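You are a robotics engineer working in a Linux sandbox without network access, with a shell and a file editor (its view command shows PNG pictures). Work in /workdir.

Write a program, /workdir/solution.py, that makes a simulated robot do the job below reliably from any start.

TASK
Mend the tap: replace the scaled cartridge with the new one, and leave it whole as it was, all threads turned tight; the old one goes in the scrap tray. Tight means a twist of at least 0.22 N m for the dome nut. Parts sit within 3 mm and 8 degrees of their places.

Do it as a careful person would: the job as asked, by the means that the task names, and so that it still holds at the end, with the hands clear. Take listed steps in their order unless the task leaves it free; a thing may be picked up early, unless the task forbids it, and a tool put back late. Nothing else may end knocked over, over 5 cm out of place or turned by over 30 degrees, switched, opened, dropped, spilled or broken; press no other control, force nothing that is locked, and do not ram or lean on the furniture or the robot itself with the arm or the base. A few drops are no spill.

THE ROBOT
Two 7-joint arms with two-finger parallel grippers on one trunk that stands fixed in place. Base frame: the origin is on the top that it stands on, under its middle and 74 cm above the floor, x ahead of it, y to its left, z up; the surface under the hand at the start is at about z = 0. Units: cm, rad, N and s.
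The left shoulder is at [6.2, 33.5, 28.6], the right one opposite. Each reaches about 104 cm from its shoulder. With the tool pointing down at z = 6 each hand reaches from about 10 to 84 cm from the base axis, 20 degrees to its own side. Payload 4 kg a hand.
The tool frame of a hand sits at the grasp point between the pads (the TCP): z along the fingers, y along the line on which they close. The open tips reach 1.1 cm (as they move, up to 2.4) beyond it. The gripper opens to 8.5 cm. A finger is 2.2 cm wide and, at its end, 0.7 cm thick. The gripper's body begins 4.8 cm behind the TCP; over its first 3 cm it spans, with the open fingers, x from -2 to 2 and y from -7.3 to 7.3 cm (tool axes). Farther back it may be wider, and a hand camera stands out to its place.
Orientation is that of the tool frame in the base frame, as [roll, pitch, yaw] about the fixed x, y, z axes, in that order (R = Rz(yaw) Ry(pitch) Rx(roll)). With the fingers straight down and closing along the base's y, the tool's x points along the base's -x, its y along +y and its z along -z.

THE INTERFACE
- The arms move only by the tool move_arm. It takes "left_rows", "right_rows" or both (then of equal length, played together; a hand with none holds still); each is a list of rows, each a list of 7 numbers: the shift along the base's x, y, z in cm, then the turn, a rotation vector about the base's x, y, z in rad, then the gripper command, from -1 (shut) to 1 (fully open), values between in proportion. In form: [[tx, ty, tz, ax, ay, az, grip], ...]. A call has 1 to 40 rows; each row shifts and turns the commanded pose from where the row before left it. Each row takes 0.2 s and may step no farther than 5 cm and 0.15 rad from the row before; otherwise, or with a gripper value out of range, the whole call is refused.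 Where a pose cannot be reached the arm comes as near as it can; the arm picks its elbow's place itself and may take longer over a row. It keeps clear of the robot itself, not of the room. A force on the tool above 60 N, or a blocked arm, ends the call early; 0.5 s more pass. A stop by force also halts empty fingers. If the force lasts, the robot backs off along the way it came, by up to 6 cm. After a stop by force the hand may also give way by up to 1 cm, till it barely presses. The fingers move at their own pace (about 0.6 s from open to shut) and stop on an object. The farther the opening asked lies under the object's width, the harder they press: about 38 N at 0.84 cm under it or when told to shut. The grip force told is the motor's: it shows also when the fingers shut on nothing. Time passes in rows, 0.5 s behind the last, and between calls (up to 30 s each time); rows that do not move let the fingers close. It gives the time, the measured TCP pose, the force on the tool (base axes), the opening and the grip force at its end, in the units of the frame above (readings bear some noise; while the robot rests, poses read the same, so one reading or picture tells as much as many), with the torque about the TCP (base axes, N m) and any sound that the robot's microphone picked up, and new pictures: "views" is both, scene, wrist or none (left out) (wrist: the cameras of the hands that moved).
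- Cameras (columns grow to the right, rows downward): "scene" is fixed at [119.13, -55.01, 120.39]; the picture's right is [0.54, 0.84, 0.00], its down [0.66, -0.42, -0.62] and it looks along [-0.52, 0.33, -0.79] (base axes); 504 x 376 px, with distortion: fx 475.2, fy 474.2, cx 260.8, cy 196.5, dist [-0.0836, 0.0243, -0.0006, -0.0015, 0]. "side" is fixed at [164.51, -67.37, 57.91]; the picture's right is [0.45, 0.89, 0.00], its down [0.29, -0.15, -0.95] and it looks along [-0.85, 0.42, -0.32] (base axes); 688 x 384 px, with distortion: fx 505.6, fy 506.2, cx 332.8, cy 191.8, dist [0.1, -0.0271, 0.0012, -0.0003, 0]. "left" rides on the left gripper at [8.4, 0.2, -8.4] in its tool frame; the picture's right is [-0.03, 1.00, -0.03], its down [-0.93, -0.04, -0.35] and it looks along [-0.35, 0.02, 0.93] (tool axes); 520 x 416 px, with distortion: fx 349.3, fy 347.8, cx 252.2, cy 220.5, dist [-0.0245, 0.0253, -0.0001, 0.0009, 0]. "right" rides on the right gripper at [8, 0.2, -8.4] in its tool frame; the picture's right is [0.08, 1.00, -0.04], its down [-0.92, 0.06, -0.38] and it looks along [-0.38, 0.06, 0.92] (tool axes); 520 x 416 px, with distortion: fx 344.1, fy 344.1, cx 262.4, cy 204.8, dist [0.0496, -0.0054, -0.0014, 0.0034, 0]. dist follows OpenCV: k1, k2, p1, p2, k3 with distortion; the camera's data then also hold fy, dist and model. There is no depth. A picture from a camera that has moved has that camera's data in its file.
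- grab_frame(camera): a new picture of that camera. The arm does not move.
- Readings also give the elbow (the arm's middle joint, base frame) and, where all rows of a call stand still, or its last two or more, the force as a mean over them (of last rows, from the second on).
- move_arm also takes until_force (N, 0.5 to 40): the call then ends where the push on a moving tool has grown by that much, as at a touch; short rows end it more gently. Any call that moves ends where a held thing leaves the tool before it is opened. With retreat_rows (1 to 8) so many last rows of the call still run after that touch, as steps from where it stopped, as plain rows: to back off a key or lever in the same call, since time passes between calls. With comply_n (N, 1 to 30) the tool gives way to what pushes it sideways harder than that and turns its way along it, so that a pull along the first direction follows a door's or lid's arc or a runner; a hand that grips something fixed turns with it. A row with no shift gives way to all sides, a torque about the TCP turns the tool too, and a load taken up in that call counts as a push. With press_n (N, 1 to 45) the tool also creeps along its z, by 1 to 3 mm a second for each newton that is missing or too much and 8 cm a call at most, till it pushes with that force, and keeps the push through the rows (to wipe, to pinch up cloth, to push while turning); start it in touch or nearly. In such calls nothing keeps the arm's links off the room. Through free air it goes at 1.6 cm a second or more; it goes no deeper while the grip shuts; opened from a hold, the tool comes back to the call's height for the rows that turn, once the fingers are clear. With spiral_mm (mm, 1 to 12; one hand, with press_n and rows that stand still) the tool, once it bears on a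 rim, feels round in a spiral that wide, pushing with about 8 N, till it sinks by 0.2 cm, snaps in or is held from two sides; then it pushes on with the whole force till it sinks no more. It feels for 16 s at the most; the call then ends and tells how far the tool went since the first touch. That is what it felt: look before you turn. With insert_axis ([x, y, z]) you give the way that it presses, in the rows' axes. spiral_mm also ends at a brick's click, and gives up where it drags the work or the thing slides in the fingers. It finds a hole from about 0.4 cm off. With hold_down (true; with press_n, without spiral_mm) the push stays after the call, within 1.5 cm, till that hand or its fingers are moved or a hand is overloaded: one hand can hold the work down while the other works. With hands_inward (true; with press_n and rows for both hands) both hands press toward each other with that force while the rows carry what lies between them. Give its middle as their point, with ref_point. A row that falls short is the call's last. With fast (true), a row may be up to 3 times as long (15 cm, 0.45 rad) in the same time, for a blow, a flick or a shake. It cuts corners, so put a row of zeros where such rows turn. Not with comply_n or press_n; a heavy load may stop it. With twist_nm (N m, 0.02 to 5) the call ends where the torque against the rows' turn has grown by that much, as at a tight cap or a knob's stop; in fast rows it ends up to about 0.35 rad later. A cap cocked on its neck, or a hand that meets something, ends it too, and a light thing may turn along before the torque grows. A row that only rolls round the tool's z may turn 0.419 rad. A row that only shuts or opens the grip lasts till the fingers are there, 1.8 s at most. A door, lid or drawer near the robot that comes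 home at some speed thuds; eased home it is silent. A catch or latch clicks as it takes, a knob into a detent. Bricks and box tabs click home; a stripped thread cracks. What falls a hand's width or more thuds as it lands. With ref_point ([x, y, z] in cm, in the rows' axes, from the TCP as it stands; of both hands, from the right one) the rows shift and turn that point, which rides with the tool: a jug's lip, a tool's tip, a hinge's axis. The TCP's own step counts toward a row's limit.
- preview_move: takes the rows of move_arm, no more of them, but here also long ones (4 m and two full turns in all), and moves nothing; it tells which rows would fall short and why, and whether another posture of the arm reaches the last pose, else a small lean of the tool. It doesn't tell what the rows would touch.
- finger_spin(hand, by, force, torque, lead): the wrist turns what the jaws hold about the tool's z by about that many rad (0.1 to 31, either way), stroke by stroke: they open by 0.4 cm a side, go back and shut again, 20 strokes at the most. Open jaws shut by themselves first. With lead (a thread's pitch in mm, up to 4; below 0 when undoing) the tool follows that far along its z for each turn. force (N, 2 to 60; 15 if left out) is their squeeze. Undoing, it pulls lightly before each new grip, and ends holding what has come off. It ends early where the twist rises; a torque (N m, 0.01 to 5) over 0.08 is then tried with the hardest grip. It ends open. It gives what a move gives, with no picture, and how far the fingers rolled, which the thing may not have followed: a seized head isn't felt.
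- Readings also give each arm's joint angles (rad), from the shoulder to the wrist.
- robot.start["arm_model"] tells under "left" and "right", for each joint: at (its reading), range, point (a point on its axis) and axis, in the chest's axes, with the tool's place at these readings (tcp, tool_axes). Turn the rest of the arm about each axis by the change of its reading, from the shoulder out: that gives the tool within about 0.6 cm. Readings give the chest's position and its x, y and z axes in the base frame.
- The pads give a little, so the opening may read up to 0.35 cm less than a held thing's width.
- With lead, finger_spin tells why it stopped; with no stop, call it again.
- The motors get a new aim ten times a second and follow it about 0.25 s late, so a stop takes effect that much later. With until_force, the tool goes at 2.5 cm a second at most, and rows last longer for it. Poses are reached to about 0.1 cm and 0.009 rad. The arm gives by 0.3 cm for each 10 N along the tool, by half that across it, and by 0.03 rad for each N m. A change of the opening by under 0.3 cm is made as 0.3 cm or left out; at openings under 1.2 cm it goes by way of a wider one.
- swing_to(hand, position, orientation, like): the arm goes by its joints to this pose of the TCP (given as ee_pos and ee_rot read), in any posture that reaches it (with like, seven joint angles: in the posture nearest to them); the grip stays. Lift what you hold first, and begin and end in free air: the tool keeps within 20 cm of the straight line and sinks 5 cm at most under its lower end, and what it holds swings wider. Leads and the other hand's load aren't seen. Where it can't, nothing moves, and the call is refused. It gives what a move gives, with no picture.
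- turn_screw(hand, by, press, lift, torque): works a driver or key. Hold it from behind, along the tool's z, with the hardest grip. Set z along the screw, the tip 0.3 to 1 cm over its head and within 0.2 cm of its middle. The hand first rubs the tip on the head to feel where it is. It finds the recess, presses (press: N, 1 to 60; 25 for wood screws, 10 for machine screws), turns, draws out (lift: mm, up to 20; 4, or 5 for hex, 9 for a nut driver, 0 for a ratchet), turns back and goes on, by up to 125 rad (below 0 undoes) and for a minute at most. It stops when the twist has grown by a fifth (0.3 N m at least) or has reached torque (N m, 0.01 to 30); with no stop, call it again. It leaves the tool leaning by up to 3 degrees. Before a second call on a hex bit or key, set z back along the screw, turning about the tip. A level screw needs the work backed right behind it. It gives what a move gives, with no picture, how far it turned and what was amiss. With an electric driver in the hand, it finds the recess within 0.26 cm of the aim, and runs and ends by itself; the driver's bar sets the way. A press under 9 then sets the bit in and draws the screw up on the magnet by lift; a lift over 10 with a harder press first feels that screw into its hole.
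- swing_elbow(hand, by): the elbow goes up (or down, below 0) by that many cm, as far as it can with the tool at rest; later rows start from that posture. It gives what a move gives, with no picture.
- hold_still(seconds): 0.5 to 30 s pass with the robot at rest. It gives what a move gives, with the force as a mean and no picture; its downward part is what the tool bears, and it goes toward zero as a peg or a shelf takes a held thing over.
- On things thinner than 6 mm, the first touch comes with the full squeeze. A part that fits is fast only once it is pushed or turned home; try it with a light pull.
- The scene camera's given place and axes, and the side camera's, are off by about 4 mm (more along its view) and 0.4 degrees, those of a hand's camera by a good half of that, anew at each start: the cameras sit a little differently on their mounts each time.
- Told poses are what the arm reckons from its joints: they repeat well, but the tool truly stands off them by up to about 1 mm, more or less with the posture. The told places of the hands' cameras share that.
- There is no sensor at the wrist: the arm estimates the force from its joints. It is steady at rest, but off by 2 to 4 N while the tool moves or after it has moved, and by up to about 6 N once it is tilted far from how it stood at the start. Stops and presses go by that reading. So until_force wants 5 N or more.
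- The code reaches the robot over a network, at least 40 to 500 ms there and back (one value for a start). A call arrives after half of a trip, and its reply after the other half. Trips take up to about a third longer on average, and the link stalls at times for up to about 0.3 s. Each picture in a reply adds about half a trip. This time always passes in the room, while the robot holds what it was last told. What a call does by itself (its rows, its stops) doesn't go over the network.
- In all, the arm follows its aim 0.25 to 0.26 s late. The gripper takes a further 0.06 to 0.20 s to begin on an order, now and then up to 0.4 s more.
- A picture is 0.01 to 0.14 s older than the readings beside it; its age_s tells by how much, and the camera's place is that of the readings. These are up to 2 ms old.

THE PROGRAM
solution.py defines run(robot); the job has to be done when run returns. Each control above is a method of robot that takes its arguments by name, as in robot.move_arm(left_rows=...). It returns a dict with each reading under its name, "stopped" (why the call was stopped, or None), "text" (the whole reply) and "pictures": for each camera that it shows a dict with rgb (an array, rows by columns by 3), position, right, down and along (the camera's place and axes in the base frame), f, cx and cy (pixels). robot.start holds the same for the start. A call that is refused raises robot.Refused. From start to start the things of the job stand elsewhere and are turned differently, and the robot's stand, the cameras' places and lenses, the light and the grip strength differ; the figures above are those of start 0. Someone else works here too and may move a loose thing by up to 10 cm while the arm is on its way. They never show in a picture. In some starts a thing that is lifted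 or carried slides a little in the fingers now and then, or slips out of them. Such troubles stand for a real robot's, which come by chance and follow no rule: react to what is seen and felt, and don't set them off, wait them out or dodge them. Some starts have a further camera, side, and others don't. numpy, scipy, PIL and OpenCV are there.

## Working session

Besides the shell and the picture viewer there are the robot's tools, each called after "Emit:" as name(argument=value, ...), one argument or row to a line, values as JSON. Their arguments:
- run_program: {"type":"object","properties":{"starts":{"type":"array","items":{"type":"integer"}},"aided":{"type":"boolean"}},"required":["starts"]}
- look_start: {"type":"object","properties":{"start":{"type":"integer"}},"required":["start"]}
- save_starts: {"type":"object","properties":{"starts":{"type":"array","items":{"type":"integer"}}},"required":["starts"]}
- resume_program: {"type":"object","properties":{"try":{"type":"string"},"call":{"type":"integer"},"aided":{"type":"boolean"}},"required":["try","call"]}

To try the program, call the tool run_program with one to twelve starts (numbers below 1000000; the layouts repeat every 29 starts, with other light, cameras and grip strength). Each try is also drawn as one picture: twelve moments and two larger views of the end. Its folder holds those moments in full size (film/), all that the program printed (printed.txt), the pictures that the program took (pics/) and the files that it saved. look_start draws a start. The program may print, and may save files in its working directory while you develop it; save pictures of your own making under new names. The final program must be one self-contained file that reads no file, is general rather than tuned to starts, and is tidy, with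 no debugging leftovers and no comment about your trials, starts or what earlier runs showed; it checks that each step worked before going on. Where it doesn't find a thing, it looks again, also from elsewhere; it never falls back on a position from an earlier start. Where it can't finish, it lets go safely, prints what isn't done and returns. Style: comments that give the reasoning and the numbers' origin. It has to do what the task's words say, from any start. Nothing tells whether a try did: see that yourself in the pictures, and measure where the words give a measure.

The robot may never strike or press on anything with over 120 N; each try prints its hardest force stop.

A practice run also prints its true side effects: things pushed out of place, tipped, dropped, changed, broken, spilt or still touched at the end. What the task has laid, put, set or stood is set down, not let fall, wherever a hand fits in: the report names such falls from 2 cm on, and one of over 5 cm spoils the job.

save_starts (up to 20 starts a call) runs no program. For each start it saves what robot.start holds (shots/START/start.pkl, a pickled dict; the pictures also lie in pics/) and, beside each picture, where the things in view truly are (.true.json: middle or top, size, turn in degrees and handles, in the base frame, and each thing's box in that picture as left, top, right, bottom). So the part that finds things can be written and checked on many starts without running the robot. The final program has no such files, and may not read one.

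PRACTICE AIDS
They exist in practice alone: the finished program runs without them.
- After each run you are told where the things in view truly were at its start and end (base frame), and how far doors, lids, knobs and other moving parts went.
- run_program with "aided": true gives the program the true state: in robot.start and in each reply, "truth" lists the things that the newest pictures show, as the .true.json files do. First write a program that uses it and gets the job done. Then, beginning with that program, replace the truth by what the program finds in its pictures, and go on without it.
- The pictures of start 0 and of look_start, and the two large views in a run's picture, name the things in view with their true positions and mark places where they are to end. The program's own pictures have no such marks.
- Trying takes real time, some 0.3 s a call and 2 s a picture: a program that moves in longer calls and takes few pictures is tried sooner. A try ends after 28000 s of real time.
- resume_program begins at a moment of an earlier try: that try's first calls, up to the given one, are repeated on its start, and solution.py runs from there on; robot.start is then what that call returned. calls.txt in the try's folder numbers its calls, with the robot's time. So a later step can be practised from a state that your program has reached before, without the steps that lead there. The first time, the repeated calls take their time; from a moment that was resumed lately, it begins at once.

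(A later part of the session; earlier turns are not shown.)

```bash
cd /workdir && cat src/f_job.py | head -420
```

```text
# ---------------------------------------------------------------- the job

# How far a hand's camera may sit from its told place: a good half of 4 mm and of 0.4 degrees.
MOUNT_SLACK = [0.2, 0.2, 0.25, 0.004, 0.004, 0.004]
STROKE = 120 * DEG  # as far as the worker's camera can swing beside the other hand
LEAD = 0.05  # how far the nut rises in a stroke, at a pitch of 1.5 mm
THREAD = 0.55  # how far it stands over its seat when it lies loose on its thread
TIGHT = 0.22  # the twist that the task asks for
HOLD = 35  # the helper's push, which with the tap's weight outdoes the hardest pull (36 N)
PLAY = 1.5  # how much wider than a part the jaws open


def best_of(choices):
    """Of some tuples that begin with a merit, the rest of the best one; None if there are none."""
    return max(choices, key=lambda choice: choice[0])[1:] if choices else None


class Part:
    """A loose part. `width` is where the jaws take it, `grip` how high over its foot the tips
    end, `seat` how high its foot stands on the tap, and `entry` how far it slides on there.
    `plain` is the share of its outline that shows as edges even in a poor picture."""

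    def __init__(self, name, shape, rests, height, width, grip, seat, entry, plain):
        self.name, self.shape, self.height, self.width = name, shape, height, width
        self.rests = [(np.eye(3), shape)] + rests
        self.grip, self.seat, self.entry, self.plain = grip, seat, entry, plain
        self.pose = None  # on the table
        self.held = None  # in the tool's frame
        self.proud = 0.0  # over its seat, as last felt
        self.astray = False  # since it fell, till it is seen upright on the table
        self.unchecked = False  # fitted, but its height not yet felt

    def floor(self, pose, scale):
        """The spot under the part's foot, at the level of its lowest point."""
        return pose.origin - standing(self.shape, scale, np.zeros(3), pose.axes).origin

    def balls(self, pose):
        end = [6, 0, 1] if self.shape is LEVER else [0, 0, self.height - 2]
        return balls(pose([0, 0, 0.5]), pose(end), 2.5)


class Job:
    """What is known of the things, and the steps that work on them."""

    def __init__(self, robot):
        self.robot = robot
        self.arms = [Arm(robot, "left"), Arm(robot, "right")]
        self.worker, self.helper = self.arms
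        self.fitter = self.worker  # the worker, except for pulls that the other arm does better
        self.lever = Part("lever", LEVER, LEVER_RESTS,
                          height=2.3, width=3.64, grip=0.3, seat=LEVER_FOOT, entry=1.45, plain=0.38)
        self.nut = Part("dome nut", NUT, NUT_RESTS,
                        height=2.76, width=4.86, grip=0.35, seat=NUT_FOOT, entry=4.75, plain=0.31)
        self.old, self.new = (Part(age + " cartridge", CARTRIDGE, CARTRIDGE_RESTS,
                                   height=6.34, width=2.22, grip=3.45, seat=CARTRIDGE_FOOT, entry=2.85, plain=0.38)
                              for age in ("old", "new"))
        self.parts = [self.lever, self.nut, self.old, self.new]
        self.mounted = [self.old, self.nut, self.lever]  # on the tap, the lowest first
        self.tap = self.tray = self.table = self.hold = self.touch_error = self.fallen = None
        self.scale, self.tap_score = 1.04, 0.0  # a middling size, till measure_tap gives both
        self.troubles = 0  # how often the present step has failed
        self.lost_at, self.missed = None, []  # where a part went astray, and the grips that missed it

    @property
    def level(self):
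        """The height of the table."""
        return self.tap.origin[2]

    @property
    def safe(self):
        """The TCP's height at which the fingers and their load pass over the tap (15 cm tall)."""
        return self.level + 20 * self.scale

    def lifted(self, pose):
        """A pose at the safe height: drawn back along the fingers till they are clear, then raised."""
        clear = withdrawn(pose, min(pose.origin[2] + 7, self.safe))
        return Pose(at_height(clear.origin, self.safe), pose.axes)

    # Looking

    def look_round(self):
        """Look all round with both hands; yields the views so far from one place after another."""
        views = []
        # The middle of each arm's reach, then farther and nearer; high over all that stands there.
        for x, y in ((42, 22), (54, 34), (30, 18)):
            posts = {arm: np.array([x, y * np.sign(arm.shoulder[1]), 42.0]) for arm in self.arms}
            # The hand that is nearer the middle makes way first.
            for arm in sorted(self.arms, key=lambda arm: arm.aim.origin[1] * arm.shoulder[1]):
                out = arm.outward(posts[arm])
                third = np.copysign(120 * DEG, wrap(arm.aim.yaw - out))
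                arm.swing(Pose(posts[arm], tool_axes(out + third)))
                views.append(arm.picture())
                for _ in range(2):
                    arm.step(spin=-third * UP, turn_stride=0.3)
                    views.append(arm.picture())
            views.append(View(self.robot.grab_frame(camera="scene")["pictures"]["scene"]))
            yield views

    def survey(self):
        """Find the tap, the new cartridge and the tray; two views must agree on each small thing."""
        for arm in self.arms:
            with contextlib.suppress(Failed):  # as high as the first posture lets it go
                arm.step((42 - arm.aim.origin[2]) * UP)
        for views in self.look_round():
            views = views + [View(picture) for picture in self.robot.start["pictures"].values()]
            score, middle, yaw = find_slab(views)
            cartridges = agreed(point for view in views for point in see_cartridge(view, 0.0))
            trays = agreed(point for view in views for point in see_tray(view, 0.0))
            note('survey', score, middle, yaw / DEG, cartridges[:2], trays[:2])
            if score > 0.3 and all(places and places[0][1] >= 2 for places in (cartridges, trays)):
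                self.tap = Pose(at_height(middle, 0), turn_z(yaw))
                self.new.pose, self.tray = Pose(at_height(cartridges[0][0], 0), np.eye(3)), trays[0][0]
                self.table = Table(views, [(middle, 13), (self.tray, 12), (self.new.pose.origin, 5)])
                self.share_out()
                self.measure_tap()
                return
        raise Failed("the tap, the new cartridge and the tray are not all to be seen")

    def share_out(self):
        """The worker must stand upright over the tap, and had best reach the cartridge so too."""
        def merit(arm):
            def room(point, *heights):  # the TCP's lowest and highest there
                axes = tool_axes(arm.outward(point))
                return arm.room(*(Pose(at_height(point, z), axes) for z in heights))
            over_tap = room(self.tap.origin, 11, 21)
            return over_tap > 0.1, room(self.new.pose.origin, 6, 21) > 0, over_tap

        self.helper, self.worker = sorted(self.arms, key=merit)
        self.fitter = self.worker

    def measure_tap(self):
        """Six close views give the tap's place and size and the error of the camera's bracket:
        rolling the hand shows that error across the tool, and leaning it shows it along the tool."""
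        arm, views = self.worker, []
        arm.mount = np.zeros(6)
        self.helper.travel(self.helper.resting)
        middle = at_height(self.tap.origin, 4)
        out = arm.outward(middle)
        for roll, aside, lean in ((-110, 0, 0), (-110, 0, 21), (0, -5, 0), (0, 5, 0),
                                  (110, 0, 21), (110, 0, 0)):
            point = middle + aside * heading(out + np.pi / 2)
            pose = arm.pointing(point, 21, 24, out + roll * DEG, lean)
            if pose is not None:
                arm.travel(pose)
                views.append(arm.picture())
        # The column stands 1.85 behind the slab's middle; the lever shows which end is the front.
        fits, shape = [], WHOLE_TAP if self.lever in self.mounted else self.tap_shape()
        for axes in (self.tap.axes, turn_z(np.pi) @ self.tap.axes):
            pose = Pose(self.tap.origin - 1.85 * self.scale * axes[:, 0], axes)
            slack = [1, 1, 1, 0, 0, 0.1, 0.05]
            rough = Fit(views, SLAB, pose, self.scale, slack, 1.5)
            fits.append(Fit(views, shape, rough.pose, rough.scale, slack + MOUNT_SLACK, 0.6))
        best = best_fit(fits)
        note('measure', [round(f.score, 2) for f in fits], best.pose.origin, best.pose.yaw / DEG, best.scale * 100, best.mount[:3], best.mount[3:] / DEG)
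        if best.score < 0.25:  # about what chance gives on the granite
            raise Failed("the tap's outline is not to be made out")
        self.tap, self.scale, self.tap_score, arm.mount = best.pose, best.scale, best.score, best.mount

    def seat(self, part):
        return Pose(self.tap([0, 0, part.seat * self.scale]), self.tap.axes)

    def tap_shape(self):
        """What shows of the tap as it now is."""
        shape = SLAB + (NECK if len(self.mounted) < 2 else raised(NUT[:1], NUT_FOOT + self.nut.proud))
        for top in self.mounted[-1:]:
            shape = shape + raised(top.shape[1:], top.seat + top.proud)
        return shape

    def hide(self, view, shape, pose):
        for piece, _ in shape:
            view.hide(pose(piece * self.scale))

    def look(self):
        """A picture by the working hand, with its load checked and masked out."""
        view = self.worker.picture()
        for part in self.parts:
            if part.held is not None and not part.astray:
                self.check_load(view, part)
        return view

    def check_tap(self):
        """The tap stands loose and may creep, so it is found anew before each step on it."""
        views, shape = [self.look()], self.tap_shape()

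        def fit_from(*poses):
            return best_fit(Fit(views, shape, pose, self.scale, [0.5, 0.5, 0, 0, 0, 0.05], 0.7) for pose in poses)

        fit = fit_from(self.tap)
        if fit.score < 0.7 * self.tap_score:
            turned = [self.tap.moved(0, angle * DEG * UP) for angle in range(-30, 31, 2)]
            fit = fit_from(self.tap, *scan(views, shape, turned, self.scale, square(2.4, 0.15))[:3])
        note('tap', fit.score / self.tap_score, 'moved', fit.pose.origin - self.tap.origin, 'err', tap_error(fit.pose))
        if fit.score < 0.5 * self.tap_score:
            raise Failed("the tap is not where it was")
        moved, self.tap = flat_distance(fit.pose.origin, self.tap.origin), fit.pose
        return moved

    def check_load(self, view, part):
        """A part turns a little as the jaws shut. Later it may slide down or swing between them;
        that is believed only if it fits clearly better, as the fingers hide much of the part."""
        tool = self.worker.pose
        was, pads = tool * part.held, tool([0, 0, finger_tips(self.worker.width) - 0.8])
        best = Fit([view], part.shape, was, self.scale, [0.15, 0.05, 0, 0, 0, 0.08], 0.3, tool.axes)
        pose, least = Pose(was.origin, best.pose.axes), best.score + 0.14
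        swings = [Pose(pads, turn(angle * DEG * tool.axes[:, 1])) * was.moved(-pads)
                  for angle in range(-30, 31, 5)]
        for guess in scan([view], part.shape, swings, self.scale, np.outer(np.arange(0, -2, -0.1), UP))[:4]:
            fit = Fit([view], part.shape, guess, self.scale, [0.1, 0.05, 0.2, 0, 0.08, 0.08], 0.3, tool.axes)
            change = was.inverse() * fit.pose
            if fit.score > least and (change.origin[2] < -0.4 or change.tilt > 5 * DEG):
                pose, least = fit.pose, fit.score
        note('load', part.name, best.score, least, 'seen', off(tool, was, pose), 'true', off(tool, was, true_pose(part, self.scale)))
        part.held = tool.inverse() * pose
        self.hide(view, part.shape, pose)

    def hide_others(self, view, part, floors=True):
        """Mask all known things but one part; without `floors`, the tray and the slab's faces stay."""
        self.hide(view, self.tap_shape()[0 if floors else 2:], self.tap)
        if floors:
            view.hide(at_height(self.tray, self.level) + lathe((8.5, 1.0)))
        else:
            corners = self.tap(self.scale * SLAB[0][0])
            for corner, along in itertools.product(range(8), (1, 2, 4)):
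                view.hide(corners[[corner, corner ^ along]][:, None] + box(-0.1, 0.1, 0.1, -0.1, 0.1))
        for other in self.parts:
            if other is not part and other.pose is not None:
                self.hide(view, other.shape, other.pose)

    def match(self, views, part, places, axes, shape, slack):
        """Fits of a part that rests in one way within 2 cm of any of some places."""
        # The steps in yaw and place move no edge by more than the fit's search can make up for.
        def poses(yaws):
            return [standing(shape, self.scale, place, turn_z(yaw * DEG) @ axes) for place in places for yaw in yaws]

        if abs(axes[2, 2]) < 0.95:
            guesses = scan(views, shape, poses(range(0, 360, 9)), self.scale, square(2.2, 0.22))[:3]
        else:
            # The round pieces look the same however the part is turned, so they give the place first.
            rounds = [(piece, crisp) for piece, crisp in shape if len(piece) > 8 and abs(piece[:, 1].mean()) < 0.1]
            guesses = []
            for place in scan(views, rounds, poses([0]), self.scale, square(2, 0.16))[:3]:
                yaws = np.arange(0, 360, 6) * DEG if part is self.lever else [0]
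                if part is self.new:
                    place = Fit(views, rounds, place, self.scale, [0.3, 0.3], 0.3).pose
                    yaws = [key_direction(views[0], place.origin, self.scale)]
                turned = [place.moved(0, yaw * UP) for yaw in yaws]
                guesses += scan(views, shape, turned, self.scale, square(0.6, 0.12))[:2]
        return [Fit(views, shape, pose, self.scale, slack, 0.3) for pose in guesses]

    def see_part(self, part, reach):
        """Look for an upright part within `reach` of where it was; gives the best fit, or None."""
        view, was = self.look(), at_height(part.pose.origin, self.level)
        self.hide_others(view, part)
        if part is self.new:
            places = [at_height(place, self.level) for place in see_cartridge(view, self.level, (0.3, 0.15))
                      if flat_distance(place, was) < reach + 3]
        else:
            places = was + square(reach, 4)
        fits = self.match([view], part, places, *part.rests[0], [0.3, 0.3, 0, 0, 0, 0.1])
        best = best_fit(fit for fit in fits if fit.shown > 0.7)
        note('see', part.name, reach, best and best.score, best and best.pose.origin, 'err', best and off(Pose([0, 0, 0], np.eye(3)), true_pose(part, self.scale), best.pose))
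        return best if best and best.score > 0.75 * part.plain else None

    def trust(self, fit):
        """How surely a fit is a fallen part. Other things' edges give about 0.07 more by chance
        than the bare table does, and the tray's corners twice that. Failed grips count against
        it, and so does an outline of which less than half shows."""
        place = fit.pose.origin
        cluttered = self.table.bare_radius(place)[0] < 2 or place[2] > self.level + 3
        chance = 0.14 if flat_distance(place, self.tray) < 10 else 0.07 * cluttered
        misses = sum(flat_distance(place, tool.origin) < 3 for tool in self.missed)
        return (2 * fit.closure + fit.score) / 3 - chance - 0.04 * misses - max(0.5 - fit.shown, 0) / 2

    def see_astray(self, part, point, close):
        """The best fit of a part in any rest, from three views over a point: right there if
        `close`, else anywhere in sight on the slab, in the tray or on the table."""
        def fits_at(places):
            return [fit for place in places for rest in part.rests
                    for fit in self.match(views, part, [place], *rest, [0.3, 0.3, 0.1, 0.1, 0.1, 0.1])]

        views = [self.look() for _ in itertools.islice(self.go_round(point), 3)]
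        if not views:
            return None
        for view in views:
            self.hide_others(view, part, floors=False)
        if close:
            fits = fits_at([point])
        else:
            slab = self.tap(self.scale * np.array(list(itertools.product((-5, -1, 2, 5.5, 9), (-3.7, 0, 3.7), [2.9]))))
            floors = np.vstack([slab, at_height(self.tray, self.level + 0.4) + square(4, 4)])
            fits = fits_at(floors[flat_distance(floors, point) < 12])
            for view in views:
                self.hide_others(view, part)
            spots = at_height(point, self.level) + square(22, 1)
            busy = busy_places(views, spots[self.table.bare_radius(spots) > -4], 8)
            fits += fits_at([at_height(point, self.level)] + busy)
        return max(fits, key=self.trust, default=None)

    def go_round(self, point):
        """Takes the working hand to one place after another that shows a point's surroundings."""
        arm = self.worker
        for aside, roll in ((0, 0), (0, 120), (0, -120), (10, -120), (10, 0), (10, 120)):
            roll = arm.outward(point) + roll * DEG
            post = arm.pointing(point + aside * heading(roll) + 3 * UP, 3, self.safe, roll)
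            if post is not None:
                with contextlib.suppress(OutOfReach):
                    arm.travel(withdrawn(post, self.safe))
                yield

    def find(self, part):
        """Look for a part from above, and from other sides till it is plain to see."""
        was, fits = part.pose.origin, []
        for _ in () if part.astray else self.go_round(was):
            fit = self.see_part(part, 12)
            if fit:
                fits.append(fit)
                if fit.score > part.plain + 0.05 or flat_distance(fit.pose.origin, was) < 1.5:
                    break
        part.pose = best_fit(fits).pose if fits else self.search(part)
        part.astray = (part.pose.tilt > 7 * DEG or part.pose.origin[2] > self.level + 1
                       or flat_distance(part.pose.origin, self.tray) < 7)

    def search(self, part):
        """The pose of a part that has fallen, sought ever farther from where it was.
        What is seen from aside must be confirmed from right above."""
        def merit(fit):
            return self.trust(fit) - flat_distance(fit.pose.origin, was) / 500  # few things roll far

        self.worker.jaws(OPEN)
        if not self.missed:
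            self.lost_at = part.pose.origin
        was, found = self.lost_at, []
        around = was + 20 * heading(np.arange(0, 360, 72) * DEG)
        # The hand must stay 12 cm from tall things, so what lies near them is seen from aside.
        around = around[(self.table.bare_radius(around) > -4) & (self.table.at(self.table.open, around) > 12)]
        for point in sorted([was, self.tap.origin, self.tray, *around], key=lambda point: flat_distance(point, was)):
            fit = self.see_astray(part, point, close=False)
            note('guess', part.name, fit and (round(self.trust(fit), 2), fit.pose.origin.round(1)))
            if fit and self.trust(fit) > 0.15 and flat_distance(fit.pose.origin, point) > 4:
                fit = self.see_astray(part, part.floor(fit.pose, self.scale), close=True)
            note('search', fit and (round(self.trust(fit), 2), fit.pose.origin.round(1), round(fit.pose.yaw / DEG), round(fit.pose.tilt / DEG)), miss(part, fit, self.scale))
            if fit and merit(fit) > 0.17:
                found.append(fit)
                if merit(fit) > 0.28:
                    break
        if not found:
            raise Failed(f"the {part.name} is not to be seen")
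        return max(found, key=merit).pose

    def find_tray(self):
        """Look for the tray, of which the hand may hide a part; gives how far it has moved."""
        was = self.tray
        for _ in itertools.chain([None], self.go_round(was)):
            seen = see_tray(self.look(), self.level)
            note('tray', self.tray, seen)
            if seen:
                self.tray = min(seen, key=lambda middle: flat_distance(middle, was))
                return flat_distance(was, self.tray)
        raise Failed("the tray is not to be seen")

    # Keeping clear

    def obstacles(self, but=None):
        """The job's own things, as balls: column, spout, slab, the tray's rim and the loose parts."""
        scale, tap = self.scale, self.tap
        rods = [(tap([0, 0, 3]), tap([0, 0, 12.5 * scale]), 2.7),
                (tap([0, 0, 7 * scale]), tap([10 * scale, 0, 7 * scale]), 1.5)]
        corners = tap(scale * box(-5.7, 9.4, 4.3, 1.3, 1.3)[::2])
        rods += [(a, b, 1.5) for a, b in itertools.combinations(corners, 2)]
        rods += [(at_height(self.tray + 7 * side, self.level),) * 2 + (2.5,)
                 for side in heading(np.arange(0, 360, 30) * DEG)]
        parts = [part for part in self.parts if part.pose is not None and part is not but]
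        return np.vstack([balls(*rod) for rod in rods] + [part.balls(part.pose) for part in parts])

    def clearance(self, pose, but=None):
        """How far the worker, in this pose, stays from everything."""
        hand = hand_balls(pose)
        robot = np.vstack([TRUNK, self.helper.body(self.helper.aim)])
        return min(gap(hand, self.obstacles(but)), self.table.gap(hand), gap(self.worker.body(pose), robot) - 2)

    def approach(self, tool, but=None):
        """The clearance on the way down to a pose."""
        way = [withdrawn(tool, tool.origin[2] + height) for height in (0, 3.5, 7)] + [self.lifted(tool)]
        return min(self.clearance(pose, but) for pose in way)

    def finger_room(self, tool, part, width):
        """How far the fingers, opened for a part, stay from the slab and the other things."""
        tips = finger_balls(tool, width * self.scale + PLAY)
        # The slab as a box: its middle and its half sides.
        outside = np.abs(self.tap.inverse()(tips[:, :3]) / self.scale - [1.85, 0, 0]) - [8.85, 5.6, 2.8]
        return min(outside.max(axis=1).min() * self.scale - tips[0, 3], gap(tips, self.obstacles(part)) + 0.6)

    def placing(self, part, spot, roll, rest=np.eye(3), tilt=0.0):
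        """The tool's pose that sets the held part on a spot, in some rest or tilted outward."""
        out, back = self.worker.outward(spot), part.held.inverse()
        axes = turn(tilt * heading(out + np.pi / 2)) @ turn_z(out + roll - bearing(rest @ back.axes[:, 0])) @ rest
        return standing(part.shape, self.scale, spot, axes) * back

    def parking(self, part, rest):
        """A spot and a roll to set the held part down. What counts most is room for the hand, then
        bare table all round, then an easy reach and a short way. The helper's lane stays free."""
        arm, found = self.worker, []
        rolls = (90, -90, 60, -60, 120, -120, 30, -30, 0) if part.astray else (0, 70, -70, 140, -140)
        lane = np.vstack([hand_balls(pose) for pose in self.way_to_hold(self.hold)[1:]])
        spots = at_height(self.tap.origin, self.level) + square(45, 2.5)
        for spot, bare in zip(spots, self.table.bare_radius(spots)):
            again = Pose(spot + 2 * UP, tool_axes(self.fitter.outward(spot)))
            if bare < 4 or self.fitter.room(again, withdrawn(again, self.safe)) < 0:
                continue
            # The upright tool reaches from 25 to 69 cm; the middle of that is best.
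            awkward = max(abs(flat_distance(spot, self.fitter.shoulder) - 47) - 12, 0)
            for rank, roll in enumerate(np.multiply(rolls, DEG)):
                pose = self.placing(part, spot, roll, rest)
                if arm.room(pose, self.lifted(pose)) > 0.03:
                    clear = min(self.clearance(pose), gap(part.balls(pose * part.held), lane) - 1, 6)
                    if clear > 0.5:
                        found.append((4 * clear + 3 * min(bare, 10) - awkward - 0.7 * rank
                                      - 0.3 * flat_distance(spot, self.tap.origin), pose, spot, roll))
```

```bash
cd /workdir && sed -n 420,800p src/f_job.py
```

```text
        def rightable(item):
            """A part that is left lying must lie where the wrist can lean far enough to turn it up."""
            grips = self.astray_grips(part, item[1] * part.held)
            return rest[2, 2] > 0.6 or any(
                self.fitter.room(tool, self.lifted(tool)) > 0.08 and self.approach(tool) > 1
                for tool, _, spin in grips if spin.any())

        def merit_with_way(item):
            way = arm.way(arm.joints, self.lifted(item[1]), 0.2)
            return item[0] + 4 * min(3, self.approach(item[1]), *map(self.clearance, way))

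        found.sort(key=lambda item: -item[0])
        found = list(itertools.islice(filter(rightable, found), 40 if part.astray else 150)) or found[:40]
        if not found:
            return None
        _, _, spot, roll = max(found, key=merit_with_way)
        note('parking', part.name, spot, roll, self.table.bare_radius(spot))
        return spot, roll, rest

    # The helper

    def holding_pose(self):
        """Shut fingers on the slab beside the column, lying low with the camera underneath, so
        that the worker's hand fits in over them. The spout takes up 55 degrees to either side."""
        worker, helper, found = self.worker, self.helper, []
        waiting = np.vstack([TRUNK, worker.body(worker.aim)])
        working = np.vstack([TRUNK, worker.body(withdrawn(worker.aim, self.level + 13))])
        working = working[working[:, 2] > self.level + 20]
        things = self.obstacles()
        things = things[flat_distance(things[:, :3], self.tap.origin) > 4]
        for angle, twist in itertools.product(range(55, 306, 5), (0, -12, 12, -24, 24)):
            azimuth = self.tap.yaw + angle * DEG
            axes = tool_axes(azimuth + twist * DEG, 52 * DEG, azimuth)
            corners = box(-1.1, 1.1, 0.7, 2.4, 2.4) @ axes.T
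            # Half way from the flange to the slab's edge.
            touch = 4.3 * self.scale * heading(angle * DEG) + 2.8 * self.scale * UP
            pose = Pose(self.tap(touch) - at_height(axes @ [1.1, 0, 2.4], corners[:, 2].min()), axes)
            way = self.way_to_hold(pose)
            room = helper.room(*way)
            if room < 0:
                continue
            way = helper.way(helper.posture(helper.resting), way[0], 0.2)[-6:] + way
            swept = np.vstack([helper.body(via) for via in way])
            clear = [gap(swept, waiting), gap(helper.body(pose), working) + 2,
                     min(gap(hand_balls(via)[-3:], things) for via in way[-2:]) + 2,
                     self.table.gap(swept[flat_distance(swept[:, :3], helper.shoulder) > 15], 0.45) + 3]
            # The farther inside the slab's edge it presses, the less the tap tips under a pull.
            inside = min(5.6 - abs(touch[1]) / self.scale, 7.0 + touch[0] / self.scale)
            merit = 3 * min(*clear, 5) + np.minimum(clear, 10).mean() + 10 * min(room, 0.3)
            found.append((merit + 1.5 * inside - abs(twist) / 12, min(clear), pose))
        clear, pose = best_of(found) or (-1, None)
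        note('hold', clear)
        if clear < 0:
            raise Failed("the second hand finds no room to hold the tap down")
        return pose

    def way_to_hold(self, pose):
        """Down from over the tall things, and then in along the fingers under the worker's hand."""
        beside = Pose(pose([0, 0, -10]) + 5 * UP, pose.axes)
        return [Pose(at_height(beside.origin, 33), pose.axes), beside, pose]

    def hold_tap(self):
        """The tap weighs about 18 N: it would lift with its push fits and spin with its nut."""
        arm = self.helper
        self.hold = self.holding_pose()
        above, beside, pose = self.way_to_hold(self.hold)
        arm.jaws(0)
        arm.travel(above)
        arm.move(beside)
        arm.swing(beside)
        if self.check_tap() > 0.7 or arm.feel(pose.moved(0.9 * UP), force=12, stride=1.0):
            raise Failed("the way to the slab is not free")
        if not arm.feel(pose.moved(-1.2 * UP)):
            raise Failed("the second hand does not feel the slab")
        note('touch', arm.pose.origin - pose.origin)
        arm.bear(HOLD - 8)
        # Without hold_down, each stop of the other hand would end the push.
        arm.step(press_n=HOLD, insert_axis=[0, 0, -1], hold_down=True)

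    def let_tap_go(self):
        arm = self.helper
        arm.move(arm.pose.moved(0.8 * UP), stride=0.5)
        for pose in reversed(self.way_to_hold(self.hold)[:2]):
            if pose.origin[2] > arm.aim.origin[2]:
                arm.move(pose)
        arm.travel(arm.resting)

    def hand_over(self, arm):
        """Let this arm do the work from now on."""
        if arm is not self.worker:
            self.worker.travel(self.worker.resting)
            self.worker, self.helper = self.helper, self.worker

    # Handling parts

    def grip_pose(self, part, pose, axes):
        """Where the tool grips an upright part."""
        return pinch(pose([0, 0, part.grip * self.scale]), axes, part.width * self.scale)

    def averted(self, arm):
        """The roll over the tap that turns an arm's camera away from the other shoulder."""
        out = arm.outward(self.tap.origin)
        away = bearing(self.tap.origin - arm.shoulder * [1, -1, 1])
        return out + np.clip(wrap(away - out), -100 * DEG, 100 * DEG)

    def pulling_grip(self, part):
        """The arm and the tool's axes for a pull of up to 36 N. A far-stretched arm has less;
        leaning the wrist toward the shoulder gains some, and the other arm may be the nearer one."""
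        found, need = [], 36 if part is self.lever or self.troubles else 25  # twisting eases a cartridge
        for arm, lean in itertools.product(self.arms, range(-35, 36, 5)):
            roll = arm.outward(self.tap.origin)
            if part is self.lever:  # its arm has to pass between the fingers
                aside = wrap(2 * (roll - self.tap.yaw)) / 2
                roll += np.clip(aside, -12 * DEG, 12 * DEG) * (lean != 0) - aside
            elif lean == 0:
                roll = self.averted(arm)
            tool = self.grip_pose(part, self.seat(part), tool_axes(roll, lean * DEG, roll))
            free = tool.moved((part.entry + 2.5) * UP)
            if arm.room(tool, free, self.lifted(tool), self.lifted(free)) > 0:
                merit = min(arm.strength(tool), need) - abs(lean) / 20 - 8 * (arm is not self.fitter)
                found.append((merit, arm, tool.axes))
        if not found:
            raise Failed(f"no arm reaches the {part.name}")
        return best_of(found)

    def over_tap(self, roll=None):
        """Stand upright over the tap and see where it is."""
        roll = self.averted(self.worker) if roll is None else roll
        self.worker.travel(Pose(at_height(self.tap.origin, self.safe), tool_axes(roll)))
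        self.check_tap()

    def poised(self, part, tool, clear):
        """A grip pose, withdrawn till the tips are `clear` over the part's top."""
        return withdrawn(tool, tool.origin[2] + (part.height - part.grip) * self.scale + clear)

    def open_for(self, part):
        self.worker.jaws(part.width * self.scale + PLAY)

    def take(self, part, pose, tool, width=None):
        """Go down round a part with the open jaws, and shut them."""
        arm = self.worker
        arm.move(self.poised(part, tool, 0.6), stride=1.0)
        if arm.feel(tool) and arm.feel(tool) and arm.pose.origin[2] > tool.origin[2] + 0.4:
            raise Failed(f"the fingers meet something beside the {part.name}")
        if not arm.grip((width or part.width) * self.scale):
            raise Failed(f"the jaws shut to {arm.width:.1f} cm, which is not the {part.name}")
        part.held = arm.pose.inverse() * pose
        part.held.origin[1] = (tool.inverse() * pose).origin[1]  # the jaws centre it
        part.pose = None
        self.missed.clear()

    def gauge(self, part):
        """Feel for a part's top with the tips; False if it is not on the tap. The first touch,
        on the lever as it was, tells how far touch and pictures differ (up to 0.4 cm)."""
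        arm = self.worker
        arm.jaws(2.7 * self.scale if part is self.nut else 0)  # astride the cartridge's collar
        top = self.seat(part)([0, 0, part.height * self.scale + finger_tips(arm.opening)])
        arm.move(Pose(at_height(top, arm.aim.origin[2]), arm.aim.axes))
        if not arm.feel(Pose(top - 0.9 * UP, arm.aim.axes)):
            return False
        if self.touch_error is None:
            self.touch_error = arm.pose.origin[2] - top[2]
        part.proud = arm.pose.origin[2] - top[2] - self.touch_error
        note('gauge', part.name, part.proud)
        return part.proud > -0.5  # any lower, it is the part underneath

    def push_home(self, part):
        """Push on the part's top harder than any push fit needs (36 N); True if it snapped in."""
        arm = self.worker
        if not self.gauge(part) or part.proud > part.entry - 0.5:
            raise Failed(f"the {part.name} has not gone on")
        touch = arm.pose
        snapped = arm.bear(45)
        arm.move(touch.moved(1.0 * UP), stride=0.5)
        return snapped

    def check_home(self, part, tolerance):
        """Feel that a part sits at its height, more closely than the 3 mm that the task allows."""
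        if not self.gauge(part) or not -0.25 < part.proud < tolerance:
            raise Failed(f"the {part.name} does not sit at its height")
        self.rise()
        self.check_tap()

    def rise(self):
        arm, top = self.worker, self.lifted(self.worker.aim)
        if flat_distance(top.origin, arm.aim.origin) > 0.2:
            arm.move(withdrawn(arm.aim, min(arm.aim.origin[2] + 7, self.safe)), stride=1.5)
        arm.move(top, stride=1.5)

    def release(self, part):
        self.worker.jaws(self.worker.width + 1.3)
        part.held = None
        self.rise()

    def set_down(self, part, tool):
        """Lower the held part till something bears it, and only then let go."""
        arm = self.worker
        arm.move(tool.moved(2 * UP), stride=1.5)
        if not arm.feel(tool.moved(-2 * UP)):
            raise Failed(f"nothing bears the {part.name}")
        note('setdown', arm.pose.origin - tool.origin)
        if arm.pose.origin[2] > tool.origin[2] + 1.4 and not self.troubles and not part.astray:
            raise Failed(f"something is in the way under the {part.name}")
        pose = arm.pose * part.held
        part.pose = Pose(at_height(pose.origin, self.level), turn_z(pose.yaw))
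        self.release(part)

    def rest(self, part):
        """How the held part is to be set down: upright, or as it lay if it is astray."""
        return (self.worker.pose * part.held).axes if part.astray else np.eye(3)

    def park(self, part, spin=(0, 0, 0)):
        """Set the held part aside, turned by `spin` if there is room for that."""
        place = self.parking(part, turn(spin) @ self.rest(part)) or self.parking(part, self.rest(part))
        if place is None:
            raise Failed(f"there is no free place for the {part.name}")
        self.worker.travel(self.lifted(self.placing(part, *place)))
        self.look()
        self.set_down(part, self.placing(part, *place))
        self.hand_over(self.fitter)

    def put_in_tray(self, part):
        """Set a part in the tray's middle, tilted only as far as the reach needs. The floor is 0.4 high."""
        arm, rest = self.worker, self.rest(part)
        for _ in range(5):
            floor = at_height(self.tray, self.level + 0.4)
            tools = (self.placing(part, floor, roll * DEG, rest, tilt * DEG)
                     for tilt in sorted(range(-90, 91, 3), key=abs) for roll in (0, 90, -90, 140, -140))
            tool = next((tool for tool in tools if arm.room(tool, self.lifted(tool)) > 0), None)
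            if tool is None:
                raise Failed("the tray is out of reach")
            arm.travel(self.lifted(tool))
            if self.find_tray() < 1.5:
                arm.travel(self.lifted(tool))
                self.set_down(part, tool)
                return
        raise Failed("the tray does not stay in one place")

    def picking_axes(self, part):
        """How to take an upright part so that the wrist can turn it to the spout's direction over
        the tap. None if the fingers have no room for that."""
        arm, found = self.worker, []
        for offset in ((0, 180, 20, -20, 160, -160) if part is self.lever else range(-180, 180, 10)):
            tool, there = (self.grip_pose(part, pose, tool_axes(pose.yaw + offset * DEG))
                           for pose in (part.pose, self.seat(part)))
            room = arm.room(tool, self.lifted(tool))
            if part is not self.nut:
                room = min(room, arm.room(there) - 0.1)
            # The key and the lever's arm are seen best when they point at the camera.
            hidden = abs(offset) / 180 + 3 * (part is self.new and abs(offset) > 90)
            if room > 0 and self.finger_room(tool, part, part.width) > 0.2:
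                found.append((20 * min(room, 0.05) + min(self.clearance(tool, part), 3) - hidden, tool.axes))
        if found:
            return best_of(found)[0]
        tool = arm.pointing(part.pose([0, 0, part.grip]), 2.3, self.safe, least_lean=3)
        return tool.axes if tool and self.finger_room(tool, part, part.width) > 0.2 else None

    def astray_grips(self, part, pose):
        """Grips for a part however it lies: (tool, width, turn toward upright when it is set down).
        A tool that leans by 45 degrees one way at first, and then the other, gives a quarter turn."""
        def grips(point, width, ways, leans=(0, 18, 33, 45), need=0):
            for way, roll, lean in itertools.product(ways, (0, np.pi), leans):
                angle = min(lean + (47 if roll else 57), need)  # less where the camera comes underneath
                yield (pinch(point, tool_axes(way + roll, lean * DEG, way), self.scale * width), width,
                       (angle > need - 11) * angle * DEG * heading(way - np.pi / 2))

        def on_axis(height):
            return pose([0, 0, self.scale * height])

        tilt, headward, lever = pose.tilt / DEG, bearing(pose.axes[:, 2]), part is self.lever
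        ways = pose.yaw + np.arange(0, 360, 15 if lever else 30) * DEG
        if tilt < 60:
            yield from grips(on_axis(part.grip), part.width,
                             ways[np.abs(np.sin(ways - pose.yaw)) < 0.6] if lever else ways)
        elif tilt > 145:  # the tips end over the lever's arm
            point = on_axis(part.height - 0.8)
            yield from grips(point, part.width, ways[6::12] if lever else ways, (33, 45), 90)
            yield from grips(point, part.width, ways, (0, 18))
        elif part.shape is CARTRIDGE:  # by its body
            point = on_axis(2.0) - 1.25 * UP
            yield from grips(point, 3.28, [headward], need=tilt)
            yield from grips(point, 3.28, [headward + np.pi])
        else:  # tipped up to 42 degrees, a flat part settles on its foot
            point = on_axis(0.35 if lever else 0.8) - 1.25 * UP  # beside the lever's arm
            yield from grips(point, part.width, [headward], (0, 18) if lever else (0, 18, 33, 45), tilt - 42)
            yield from grips(point, part.width, [headward + np.pi], (18, 33))
            if tilt < 110:  # or high up by its faces
                ways = headward + np.array([90, -90]) * DEG
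                for tool, width, _ in grips(on_axis(part.height / 2) + 0.25 * UP, part.height, ways):
                    yield tool, width, (tilt - 42) * DEG * heading(headward - np.pi / 2)

    def way_out(self, part):
        """The least shift straight away from the column that frees a part from under the spout."""
        away = heading(bearing(part.pose.origin - self.tap.origin))
        spout = balls(self.tap.origin, self.tap([10 * self.scale, 0, 0]), 1.0) * [1, 1, 0, 1]
        return away * next((far for far in range(12)
                            if gap(part.balls(part.pose.moved(far * away)) * [1, 1, 0, 1], spout) > 0), 12)

    def astray_grip(self, part):
        """The best of those grips that has room and has not failed already, or None."""
        found, out = [], self.way_out(part)
        for tool, width, spin in self.astray_grips(part, part.pose):
            room = self.worker.room(tool, self.lifted(tool), tool.moved(out))
            if room > 0 and not any(flat_distance(tool.origin, missed.origin) < 2.5
                                    and np.allclose(tool.axes, missed.axes, atol=0.35) for missed in self.missed):
                clear = min(self.approach(tool, part) + 0.7, self.finger_room(tool, part, width))
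                leaning = max(tool.axes[2, 2], (turn(spin) @ tool.axes)[2, 2])
                if clear > 0.1:
                    found.append((2 * min(clear, 1.2) + min(room, 0.3) + 2 * spin.any() - leaning, tool, width, spin))
        return best_of(found)

    def drag_clear(self, part):
        """Where the fingers have no room beside a part, their shut tips draw it away by its top."""
        arm, things, found = self.worker, self.obstacles(part), []
        middle = part.pose([0, 0, min(part.height / 2, 1.6) * self.scale])
        top = at_height(middle, 2 * middle[2] - part.floor(part.pose, self.scale)[2])
        for way, roll, lean in itertools.product(np.arange(0, 360, 20) * DEG, (0, np.pi), (0, 25 * DEG)):
            tool, shift = pinch(top, tool_axes(way + roll, lean, way), 0), 5 * heading(way)
            if arm.room(tool, self.lifted(tool), tool.moved(shift)) > 0:
                free = sum(min(gap(part.balls(part.pose.moved(share * shift)), things), 3) for share in (0.3, 1))
                # The tips are slimmer than hand_balls has them, hence the 2 cm.
                clear = min(self.approach(pose.moved(2 * UP), part) for pose in (tool, tool.moved(shift)))
                if clear > -0.5:
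                    bare = min(self.table.bare_radius(middle + shift)[0], 5)
                    found.append((free + min(clear, 2) + 0.4 * bare - lean, tool, shift))
        if not found:
            raise Failed(f"the {part.name} is out of reach")
        tool, shift = best_of(found)
        note('drag', part.name, shift, 180 - tool.tilt / DEG)
        arm.travel(self.lifted(tool))
        arm.jaws(0)
        self.come_down(part, tool, 1.5)
        if not arm.feel(tool.moved(-1.5 * UP)):
            raise Failed(f"the {part.name} is not to be felt")
        arm.step(-0.3 * UP)  # 5 N
        arm.feel(arm.aim.moved(shift), force=15, stride=0.4)
        self.rise()

    def come_down(self, part, tool, height):
        """Come to some height over a pose, ready to stop: there is little room where things fall."""
        for over in (7, height):
            if self.worker.feel(withdrawn(tool, tool.origin[2] + over), force=12, stride=1.0):
                raise Failed(f"the way to the {part.name} is not free")

    def retrieve(self, part):
        """Pick a part up as it lies; gives the turn toward upright that the grip allows."""
        arm, grip = self.worker, self.astray_grip(part)
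        for _ in range(2):
            if grip is None:
                self.missed.append(part.pose)
                self.drag_clear(part)
                self.find(part)
                grip = self.astray_grip(part)
        if grip is None:
            raise Failed(f"the fingers find no room round the {part.name}")
        (tool, width, spin), out = grip, self.way_out(part)
        note('retrieve', part.name, 'width', width, 'lean', 180 - tool.tilt / DEG, 'spin', np.linalg.norm(spin) / DEG, 'out', out)
        self.missed.append(tool)
        arm.travel(self.lifted(tool))
        arm.jaws(width * self.scale + PLAY)
        self.come_down(part, tool, 3.5)
        self.take(part, part.pose, tool, width)
        if out.any():
            arm.step(0.6 * UP)
            arm.feel(arm.aim.moved(out), force=12, stride=0.5)
        self.rise()
        return spin

    def fetch(self, part):
        """Pick a part up with the tool upright. One that only a leaning tool reaches is parked first."""
        arm = self.worker
        self.find(part)
        for count in range(10):
            axes = None if part.astray else self.picking_axes(part)
            if axes is None:
                self.park(part, self.retrieve(part))
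                self.find(part)
                continue
            was, tool = part.pose, self.grip_pose(part, part.pose, axes)
            arm.travel(self.lifted(tool))
```

```bash
cd /workdir && sed -n 800,1160p src/f_job.py
```

```text
            arm.travel(self.lifted(tool))
            self.open_for(part)
            arm.move(self.poised(part, tool, 2.0), stride=1.5)
            # A last look from close by is the most exact, and shows if someone has moved the part.
            fit = self.see_part(part, 0)
            seen = part.pose = fit.pose if fit else was
            turned = 0 if part is self.nut else wrap(part.pose.yaw - was.yaw)
            if fit is None or flat_distance(seen.origin, was.origin) > 1.5:
                part.astray = count > 1  # if it keeps missing, it may not be upright
                self.rise()
                self.find(part)
            elif tool.axes[2, 2] > -0.9999:
                self.take(part, seen, self.grip_pose(part, seen, tool.axes))
                self.rise()
                self.park(part)
            elif abs(turned) > 8 * DEG:
                self.rise()
            else:
                self.take(part, seen, self.grip_pose(part, seen, turn_z(turned) @ tool.axes))
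                self.rise()
                return
        raise Failed(f"the {part.name} is not to be got hold of")

    def over_seat(self, part):
        """How high the held part is over its seat."""
        return (self.worker.pose * part.held).origin[2] - self.seat(part).origin[2]

    def work_in(self, part, sunk, force):
        """Push the held part on, twisting it to and fro ever wider while it sticks; True once it has sunk."""
        arm, twist = self.worker, 0
        if self.over_seat(part) < sunk:
            return True
        for angle in (0, 4, -4, 11, -11, 0):
            arm.step(spin=(angle - twist) * DEG * UP, turn_stride=0.03)
            arm.bear(force)
            twist = angle
            note('work_in', angle, self.over_seat(part))
            if self.over_seat(part) < sunk:
                break
        arm.move(Pose(arm.pose.origin, arm.aim.axes), stride=0.5)
        return self.over_seat(part) < sunk

    def put_on(self, part, sunk, force):
        """Lower the held part onto the tap till it is less than `sunk` over its seat."""
        arm, seat = self.worker, self.seat(part)
        if part is self.nut:
            seat.axes = turn_z((arm.aim * part.held).yaw)
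        tool = seat * part.held.inverse()
        arm.move(tool.moved((part.entry * self.scale + 0.8) * UP), stride=1.0)
        for _ in range(2):  # brushing the rim ends a move too
            if self.over_seat(part) > sunk and not arm.feel(arm.aim.moved(-(self.over_seat(part) + 0.8) * UP)):
                raise Failed(f"the {part.name} misses the tap")
            note('put_on', part.name, self.over_seat(part))
        if not self.work_in(part, sunk, force):
            # It bears on the rim. Feeling round comes last, as it may drag the tap along.
            if not arm.step(press_n=force, spiral_mm=4, insert_axis=[0, 0, -1])["stopped"]:
                # A push that was not cut short is still in the commanded pose.
                arm.aim = arm.pose.moved((arm.tare[2] - arm.force[2]) / 18 * UP)
                arm.move(arm.pose, stride=0.5)
            note('spiral', part.name, self.over_seat(part), (arm.pose.origin - tool.origin)[:2])
            if not self.work_in(part, sunk + 0.1, force):
                raise Failed(f"the {part.name} does not go on")
        part.proud = self.over_seat(part)

    # The dome nut

    def stroke_middle(self):
        """The roll that keeps the camera away from the other hand, as far as the wrist allows."""
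        out = self.worker.outward(self.tap.origin)
        return out + np.clip(wrap(bearing(self.hold.axes[:, 2]) - out), -100 * DEG, 100 * DEG)

    def loosen_grip(self):
        arm, width = self.worker, self.nut.width * self.scale
        if arm.opening < width:
            arm.move(Pose(arm.pose.origin, arm.aim.axes))
            arm.jaws(width + 1.0)

    def regrip_nut(self, tool):
        """Go back for another stroke; the tap must still be held down."""
        arm = self.worker
        self.loosen_grip()
        arm.raise_elbow()
        arm.move(tool)
        if not arm.grip(self.nut.width * self.scale):
            raise Failed(f"the jaws shut to {arm.width:.1f} cm, which is not the dome nut")
        self.helper.read(arm.reply)
        note('holding', self.helper.force - self.helper.tare)
        if self.helper.force[2] - self.helper.tare[2] < HOLD / 2:
            raise Failed("the second hand has lost its hold")

    def unscrew(self):
        """Toward the thread's end each stroke also draws up by 0.4 cm, which the thread holds
        (7 N) till the nut is free. A nut that jams there must not turn the tap."""
        def comes_free():
            return not arm.feel(arm.aim.moved(1.0 * UP)) and arm.width > nut.width * self.scale - 0.4

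        arm, nut = self.worker, self.nut
        start = arm.aim
        if nut.proud > THREAD - 0.15 and comes_free():
            return
        for stroke in range(1, 16):
            before = arm.pose.origin[2]
            if stroke > 4 or nut.proud > THREAD / 2:
                arm.step(0.4 * UP, STROKE * UP, twist_nm=0.5)
            else:
                arm.step(LEAD * UP, STROKE * UP)
            note('undo', stroke, arm.pose.origin[2] - before)
            if arm.pose.origin[2] - before > 0.25 and comes_free():
                return
            self.regrip_nut(start.moved(stroke * LEAD * UP))
        raise Failed("the dome nut does not come free")

    def tighten(self, idle):
        """Turn on by small steps; True once the twist is surely enough. Readings under load
        scatter by up to 0.27 N m, so the mean of the last few must clear twice its error."""
        arm, twists = self.worker, []
        self.check_tap()
        axis, yaw = arm.pose.origin, self.tap.yaw
        for count in range(1, 31):
            # Holding the nut in its place keeps the tap from swivelling round the other hand.
            arm.step(0.7 * (axis - arm.pose.origin), (-0.3 if twists and twists[-1] > 0.55 else -3) * DEG * UP)
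            twists.append(arm.twist - idle)
            if any(np.mean(twists[-last:]) > TIGHT + 0.55 / np.sqrt(last) for last in range(4, count + 1)):
                note('tighten', idle, np.array(twists))
                return True
            if count % 4 == 0:
                self.check_tap()
                # Held down, the tap itself takes more than twice the twist asked for.
                if wrap(yaw - self.tap.yaw) > 4 * DEG:
                    note('tighten turns', idle, np.array(twists))
                    return True
        note('tighten weak', idle, np.array(twists))
        return np.mean(twists) > TIGHT  # the pads slip, so this is all that they can give

    def screw_on(self, roll):
        """Run the nut down its thread stroke by stroke, and tighten it."""
        arm, nut = self.worker, self.nut
        # A fresh grip on the tap's axis: the nut may have slid in the fingers on its way.
        self.loosen_grip()
        self.check_tap()
        start = self.grip_pose(nut, self.seat(nut).moved(THREAD * UP), tool_axes(roll))
        self.regrip_nut(start)
        idle = [arm.twist]  # what is read while the nut runs freely
        for stroke in range(1, 17):
            arm.step(-0.3 * UP)  # 5 N keep the nut on its thread
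            # A stop takes 0.25 s, so the strokes slow down where the thread (3 turns) may end.
            stopped = arm.step(-LEAD * UP, -STROKE * UP, turn_stride=0.14 if stroke < 8 else 0.07,
                               twist_nm=0.5)["stopped"]
            note('do up', stroke, arm.pose.origin - start.origin)
            if not stopped:
                idle.append(arm.twist)
            again = start.moved(-min(stroke, 10) * LEAD * UP)
            self.regrip_nut(again)
            if stopped or stroke > 10:
                if self.tighten(np.median(idle)):
                    return
                self.regrip_nut(again)
        raise Failed("the dome nut does not come tight")

    # The steps

    def remove(self, part):
        """Take a part off the tap while the other hand holds that down."""
        self.over_tap()
        felt = self.gauge(part)
        self.rise()
        if not felt:
            self.lose(part)
            raise Failed(f"the {part.name} is not on the tap")
        pose = self.seat(part).moved(part.proud * UP)
        if part is self.nut:
            self.hold_tap()
            self.open_for(part)
            self.over_tap(self.stroke_middle() - STROKE / 2)
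            arm, axes = self.worker, self.worker.aim.axes
        else:
            arm, axes = self.pulling_grip(part)
            self.hand_over(arm)
            arm.travel(self.lifted(self.grip_pose(part, pose, axes)))
            self.open_for(part)
            self.hold_tap()
            self.check_tap()
        pose = self.seat(part).moved(part.proud * UP)
        self.take(part, pose, self.grip_pose(part, pose, axes))
        free = at_height(arm.pose.origin, arm.pose.origin[2] + part.entry + 2.5 - part.proud)
        if part is self.nut:
            self.unscrew()
            arm.step(4 * UP, stride=0.5)
        else:
            if part is not self.lever:
                arm.draw(part.entry * self.scale - part.proud, self.tap.origin, 0.9 - part.proud)
            # The arm stretches by 2 cm before a fit of 36 N gives.
            arm.step(free - arm.aim.origin, stride=0.2)
            if arm.pose.origin[2] < free[2] - 0.5 or arm.width < part.width - 0.5:
                raise Failed(f"the {part.name} does not come off")
        self.mounted.remove(part)
        self.rise()
        self.let_tap_go()
        self.look()

    def take_off(self, part):
        if part in self.mounted:
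            self.remove(part)
            self.park(part)

    def scrap_cartridge(self):
        """Take the old cartridge from the tap, or from where it has fallen, to the tray."""
        old = self.old
        if old in self.mounted:
            self.remove(old)
        else:
            old.astray = True
            self.find(old)
            if self.troubles > 2 and flat_distance(old.pose([0, 0, 3]), self.tray) < 5:
                return
            self.retrieve(old)
        self.put_in_tray(old)
        self.find_tray()
        self.hand_over(self.fitter)
        if flat_distance(old.pose.origin, self.tray) > 5:
            raise Failed("the old cartridge is not in the tray")

    def push_on(self, part, sunk, force, tolerance):
        """Fit a part with a push fit. The jaws work it in with `force` till it is `sunk` over its
        seat; the tips push it home. Unless it was heard to snap, it must end within `tolerance`."""
        if not part.unchecked:
            self.take_off(part)  # if an attempt before has left it askew
            self.fetch(part)
            self.over_tap((self.seat(part) * part.held.inverse()).yaw)
            self.put_on(part, sunk, force)
            self.mounted.append(part)
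            self.release(part)
            part.unchecked = True
        self.over_tap(self.worker.aim.yaw)
        part.unchecked = False
        self.check_home(part, 0.2 if self.push_home(part) else tolerance)

    def fit_nut(self):
        """Lay the nut over the cartridge's collar and screw it on while the tap is held down."""
        nut = self.nut
        if not nut.unchecked:
            self.take_off(nut)
            self.fetch(nut)
            self.over_tap()
            self.hold_tap()
            roll = self.stroke_middle() + STROKE / 2
            self.over_tap(roll)
            self.put_on(nut, sunk=THREAD + 0.35, force=8)
            self.mounted.append(nut)
            self.screw_on(roll)
            nut.unchecked, nut.proud = True, 0.0
            self.release(nut)
            self.let_tap_go()
        self.over_tap()
        nut.unchecked = False
        self.check_home(nut, tolerance=0.15)

    # When a step has failed

    def lose(self, part):
        """A part has fallen; the search for it begins under the hand."""
        part.held, part.pose = None, Pose(at_height(self.worker.pose.origin, self.level), np.eye(3))
        part.astray, self.fallen = True, part
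        if part in self.mounted:
            self.mounted.remove(part)

    def let_go(self):
        """Free both hands and lift them. A part that is held and comes free is parked."""
        arm = self.worker
        load = next((part for part in self.parts if part.held is not None), None)
        arm.move(arm.pose, stride=0.5)
        if load and arm.width < 1.8:  # narrower than any part
            self.lose(load)
        elif load:
            on_tap = flat_distance(arm.pose.origin, self.tap.origin) < 2 and self.over_seat(load) < load.entry
            # One that sticks is left there, since pulling harder would lift the tap.
            stays = on_tap and (load in self.mounted or arm.feel(arm.aim.moved(load.entry * UP), force=10))
            self.mounted = [part for part in self.mounted if part is not load] + [load] * bool(stays)
            if stays:
                load.held = None
        if arm.opening < arm.width - 0.5 and not (load and load.held):
            arm.jaws(arm.width + 1.6)
        if arm.pose.origin[2] < self.safe - 1:
            self.rise()
        if self.helper.pose.origin[2] < 30:
            self.let_tap_go()
        self.helper.travel(self.helper.resting)
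        if load and load.held:
            self.park(load)
            load.astray = True  # it may not have been upright to begin with
        self.hand_over(self.fitter)

    def recover(self):
        """Get ready for another attempt: free the hands, and find the tap and what has fallen."""
        if not self.tap_score:
            return
        self.let_go()
        try:
            self.over_tap()
        except Failed:
            self.worker.travel(self.worker.resting)
            _, middle, yaw = find_slab(next(self.look_round()))
            self.tap = Pose(at_height(middle, self.level), turn_z(yaw))
            self.measure_tap()
            self.over_tap()
        part, self.fallen = self.fallen, None
        if part:
            if flat_distance(part.pose.origin, self.tap.origin) < 6 and self.gauge(part):  # back onto the tap
                self.mounted.append(part)
                part.pose, part.astray = None, False
            self.rise()
            if part.pose:
                self.find(part)
                # It must not lie where the hands work on the tap.
                if flat_distance(part.pose.origin, self.tap.origin) < 15 and part is not self.old:
                    self.fetch(part)
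                    self.park(part)

    def retire(self):
        """End with nothing in the hands, and both of them out of the way."""
        troubles = (Failed, self.robot.Refused)
        if self.tap_score:
            with contextlib.suppress(*troubles):
                self.let_go()
            for part in self.parts:
                if part.held is not None:
                    with contextlib.suppress(*troubles):
                        self.put_in_tray(part)
        for arm in self.arms:
            if arm.pose.origin[2] > 18:  # over the tap's height
                with contextlib.suppress(*troubles):
                    arm.travel(arm.resting)


def run(robot):
    """Do the steps in their order, each with up to six attempts."""
    job = Job(robot)
    steps = [("find the things", job.survey),
             ("take the lever off", lambda: job.take_off(job.lever)),
             ("take the dome nut off", lambda: job.take_off(job.nut)),
             ("put the old cartridge in the tray", job.scrap_cartridge),
             ("fit the new cartridge", lambda: job.push_on(job.new, sunk=0.5, force=20, tolerance=0.2)),
             ("tighten the dome nut", job.fit_nut),
             # Short of its snap, the lever stands 0.12 cm proud.
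             ("fit the lever", lambda: job.push_on(job.lever, sunk=0.7, force=15, tolerance=0.05))]
    while steps and job.troubles < 6:
        name, step = steps[0]
        try:
            if job.troubles:
                job.recover()
            step()
            steps, job.troubles = steps[1:], 0
        except Exception as trouble:  # whatever went wrong, the hands have to come free
            print(f"Trouble with '{name}': {trouble}")
            note('TROUBLE', name, trouble, '' if isinstance(trouble, (Failed, robot.Refused)) else 'CRASH ' + traceback.format_exc())
            job.troubles += 1
    job.retire()
    print("Not done: " + "; ".join(name for name, _ in steps) if steps else "The tap is mended.")
```

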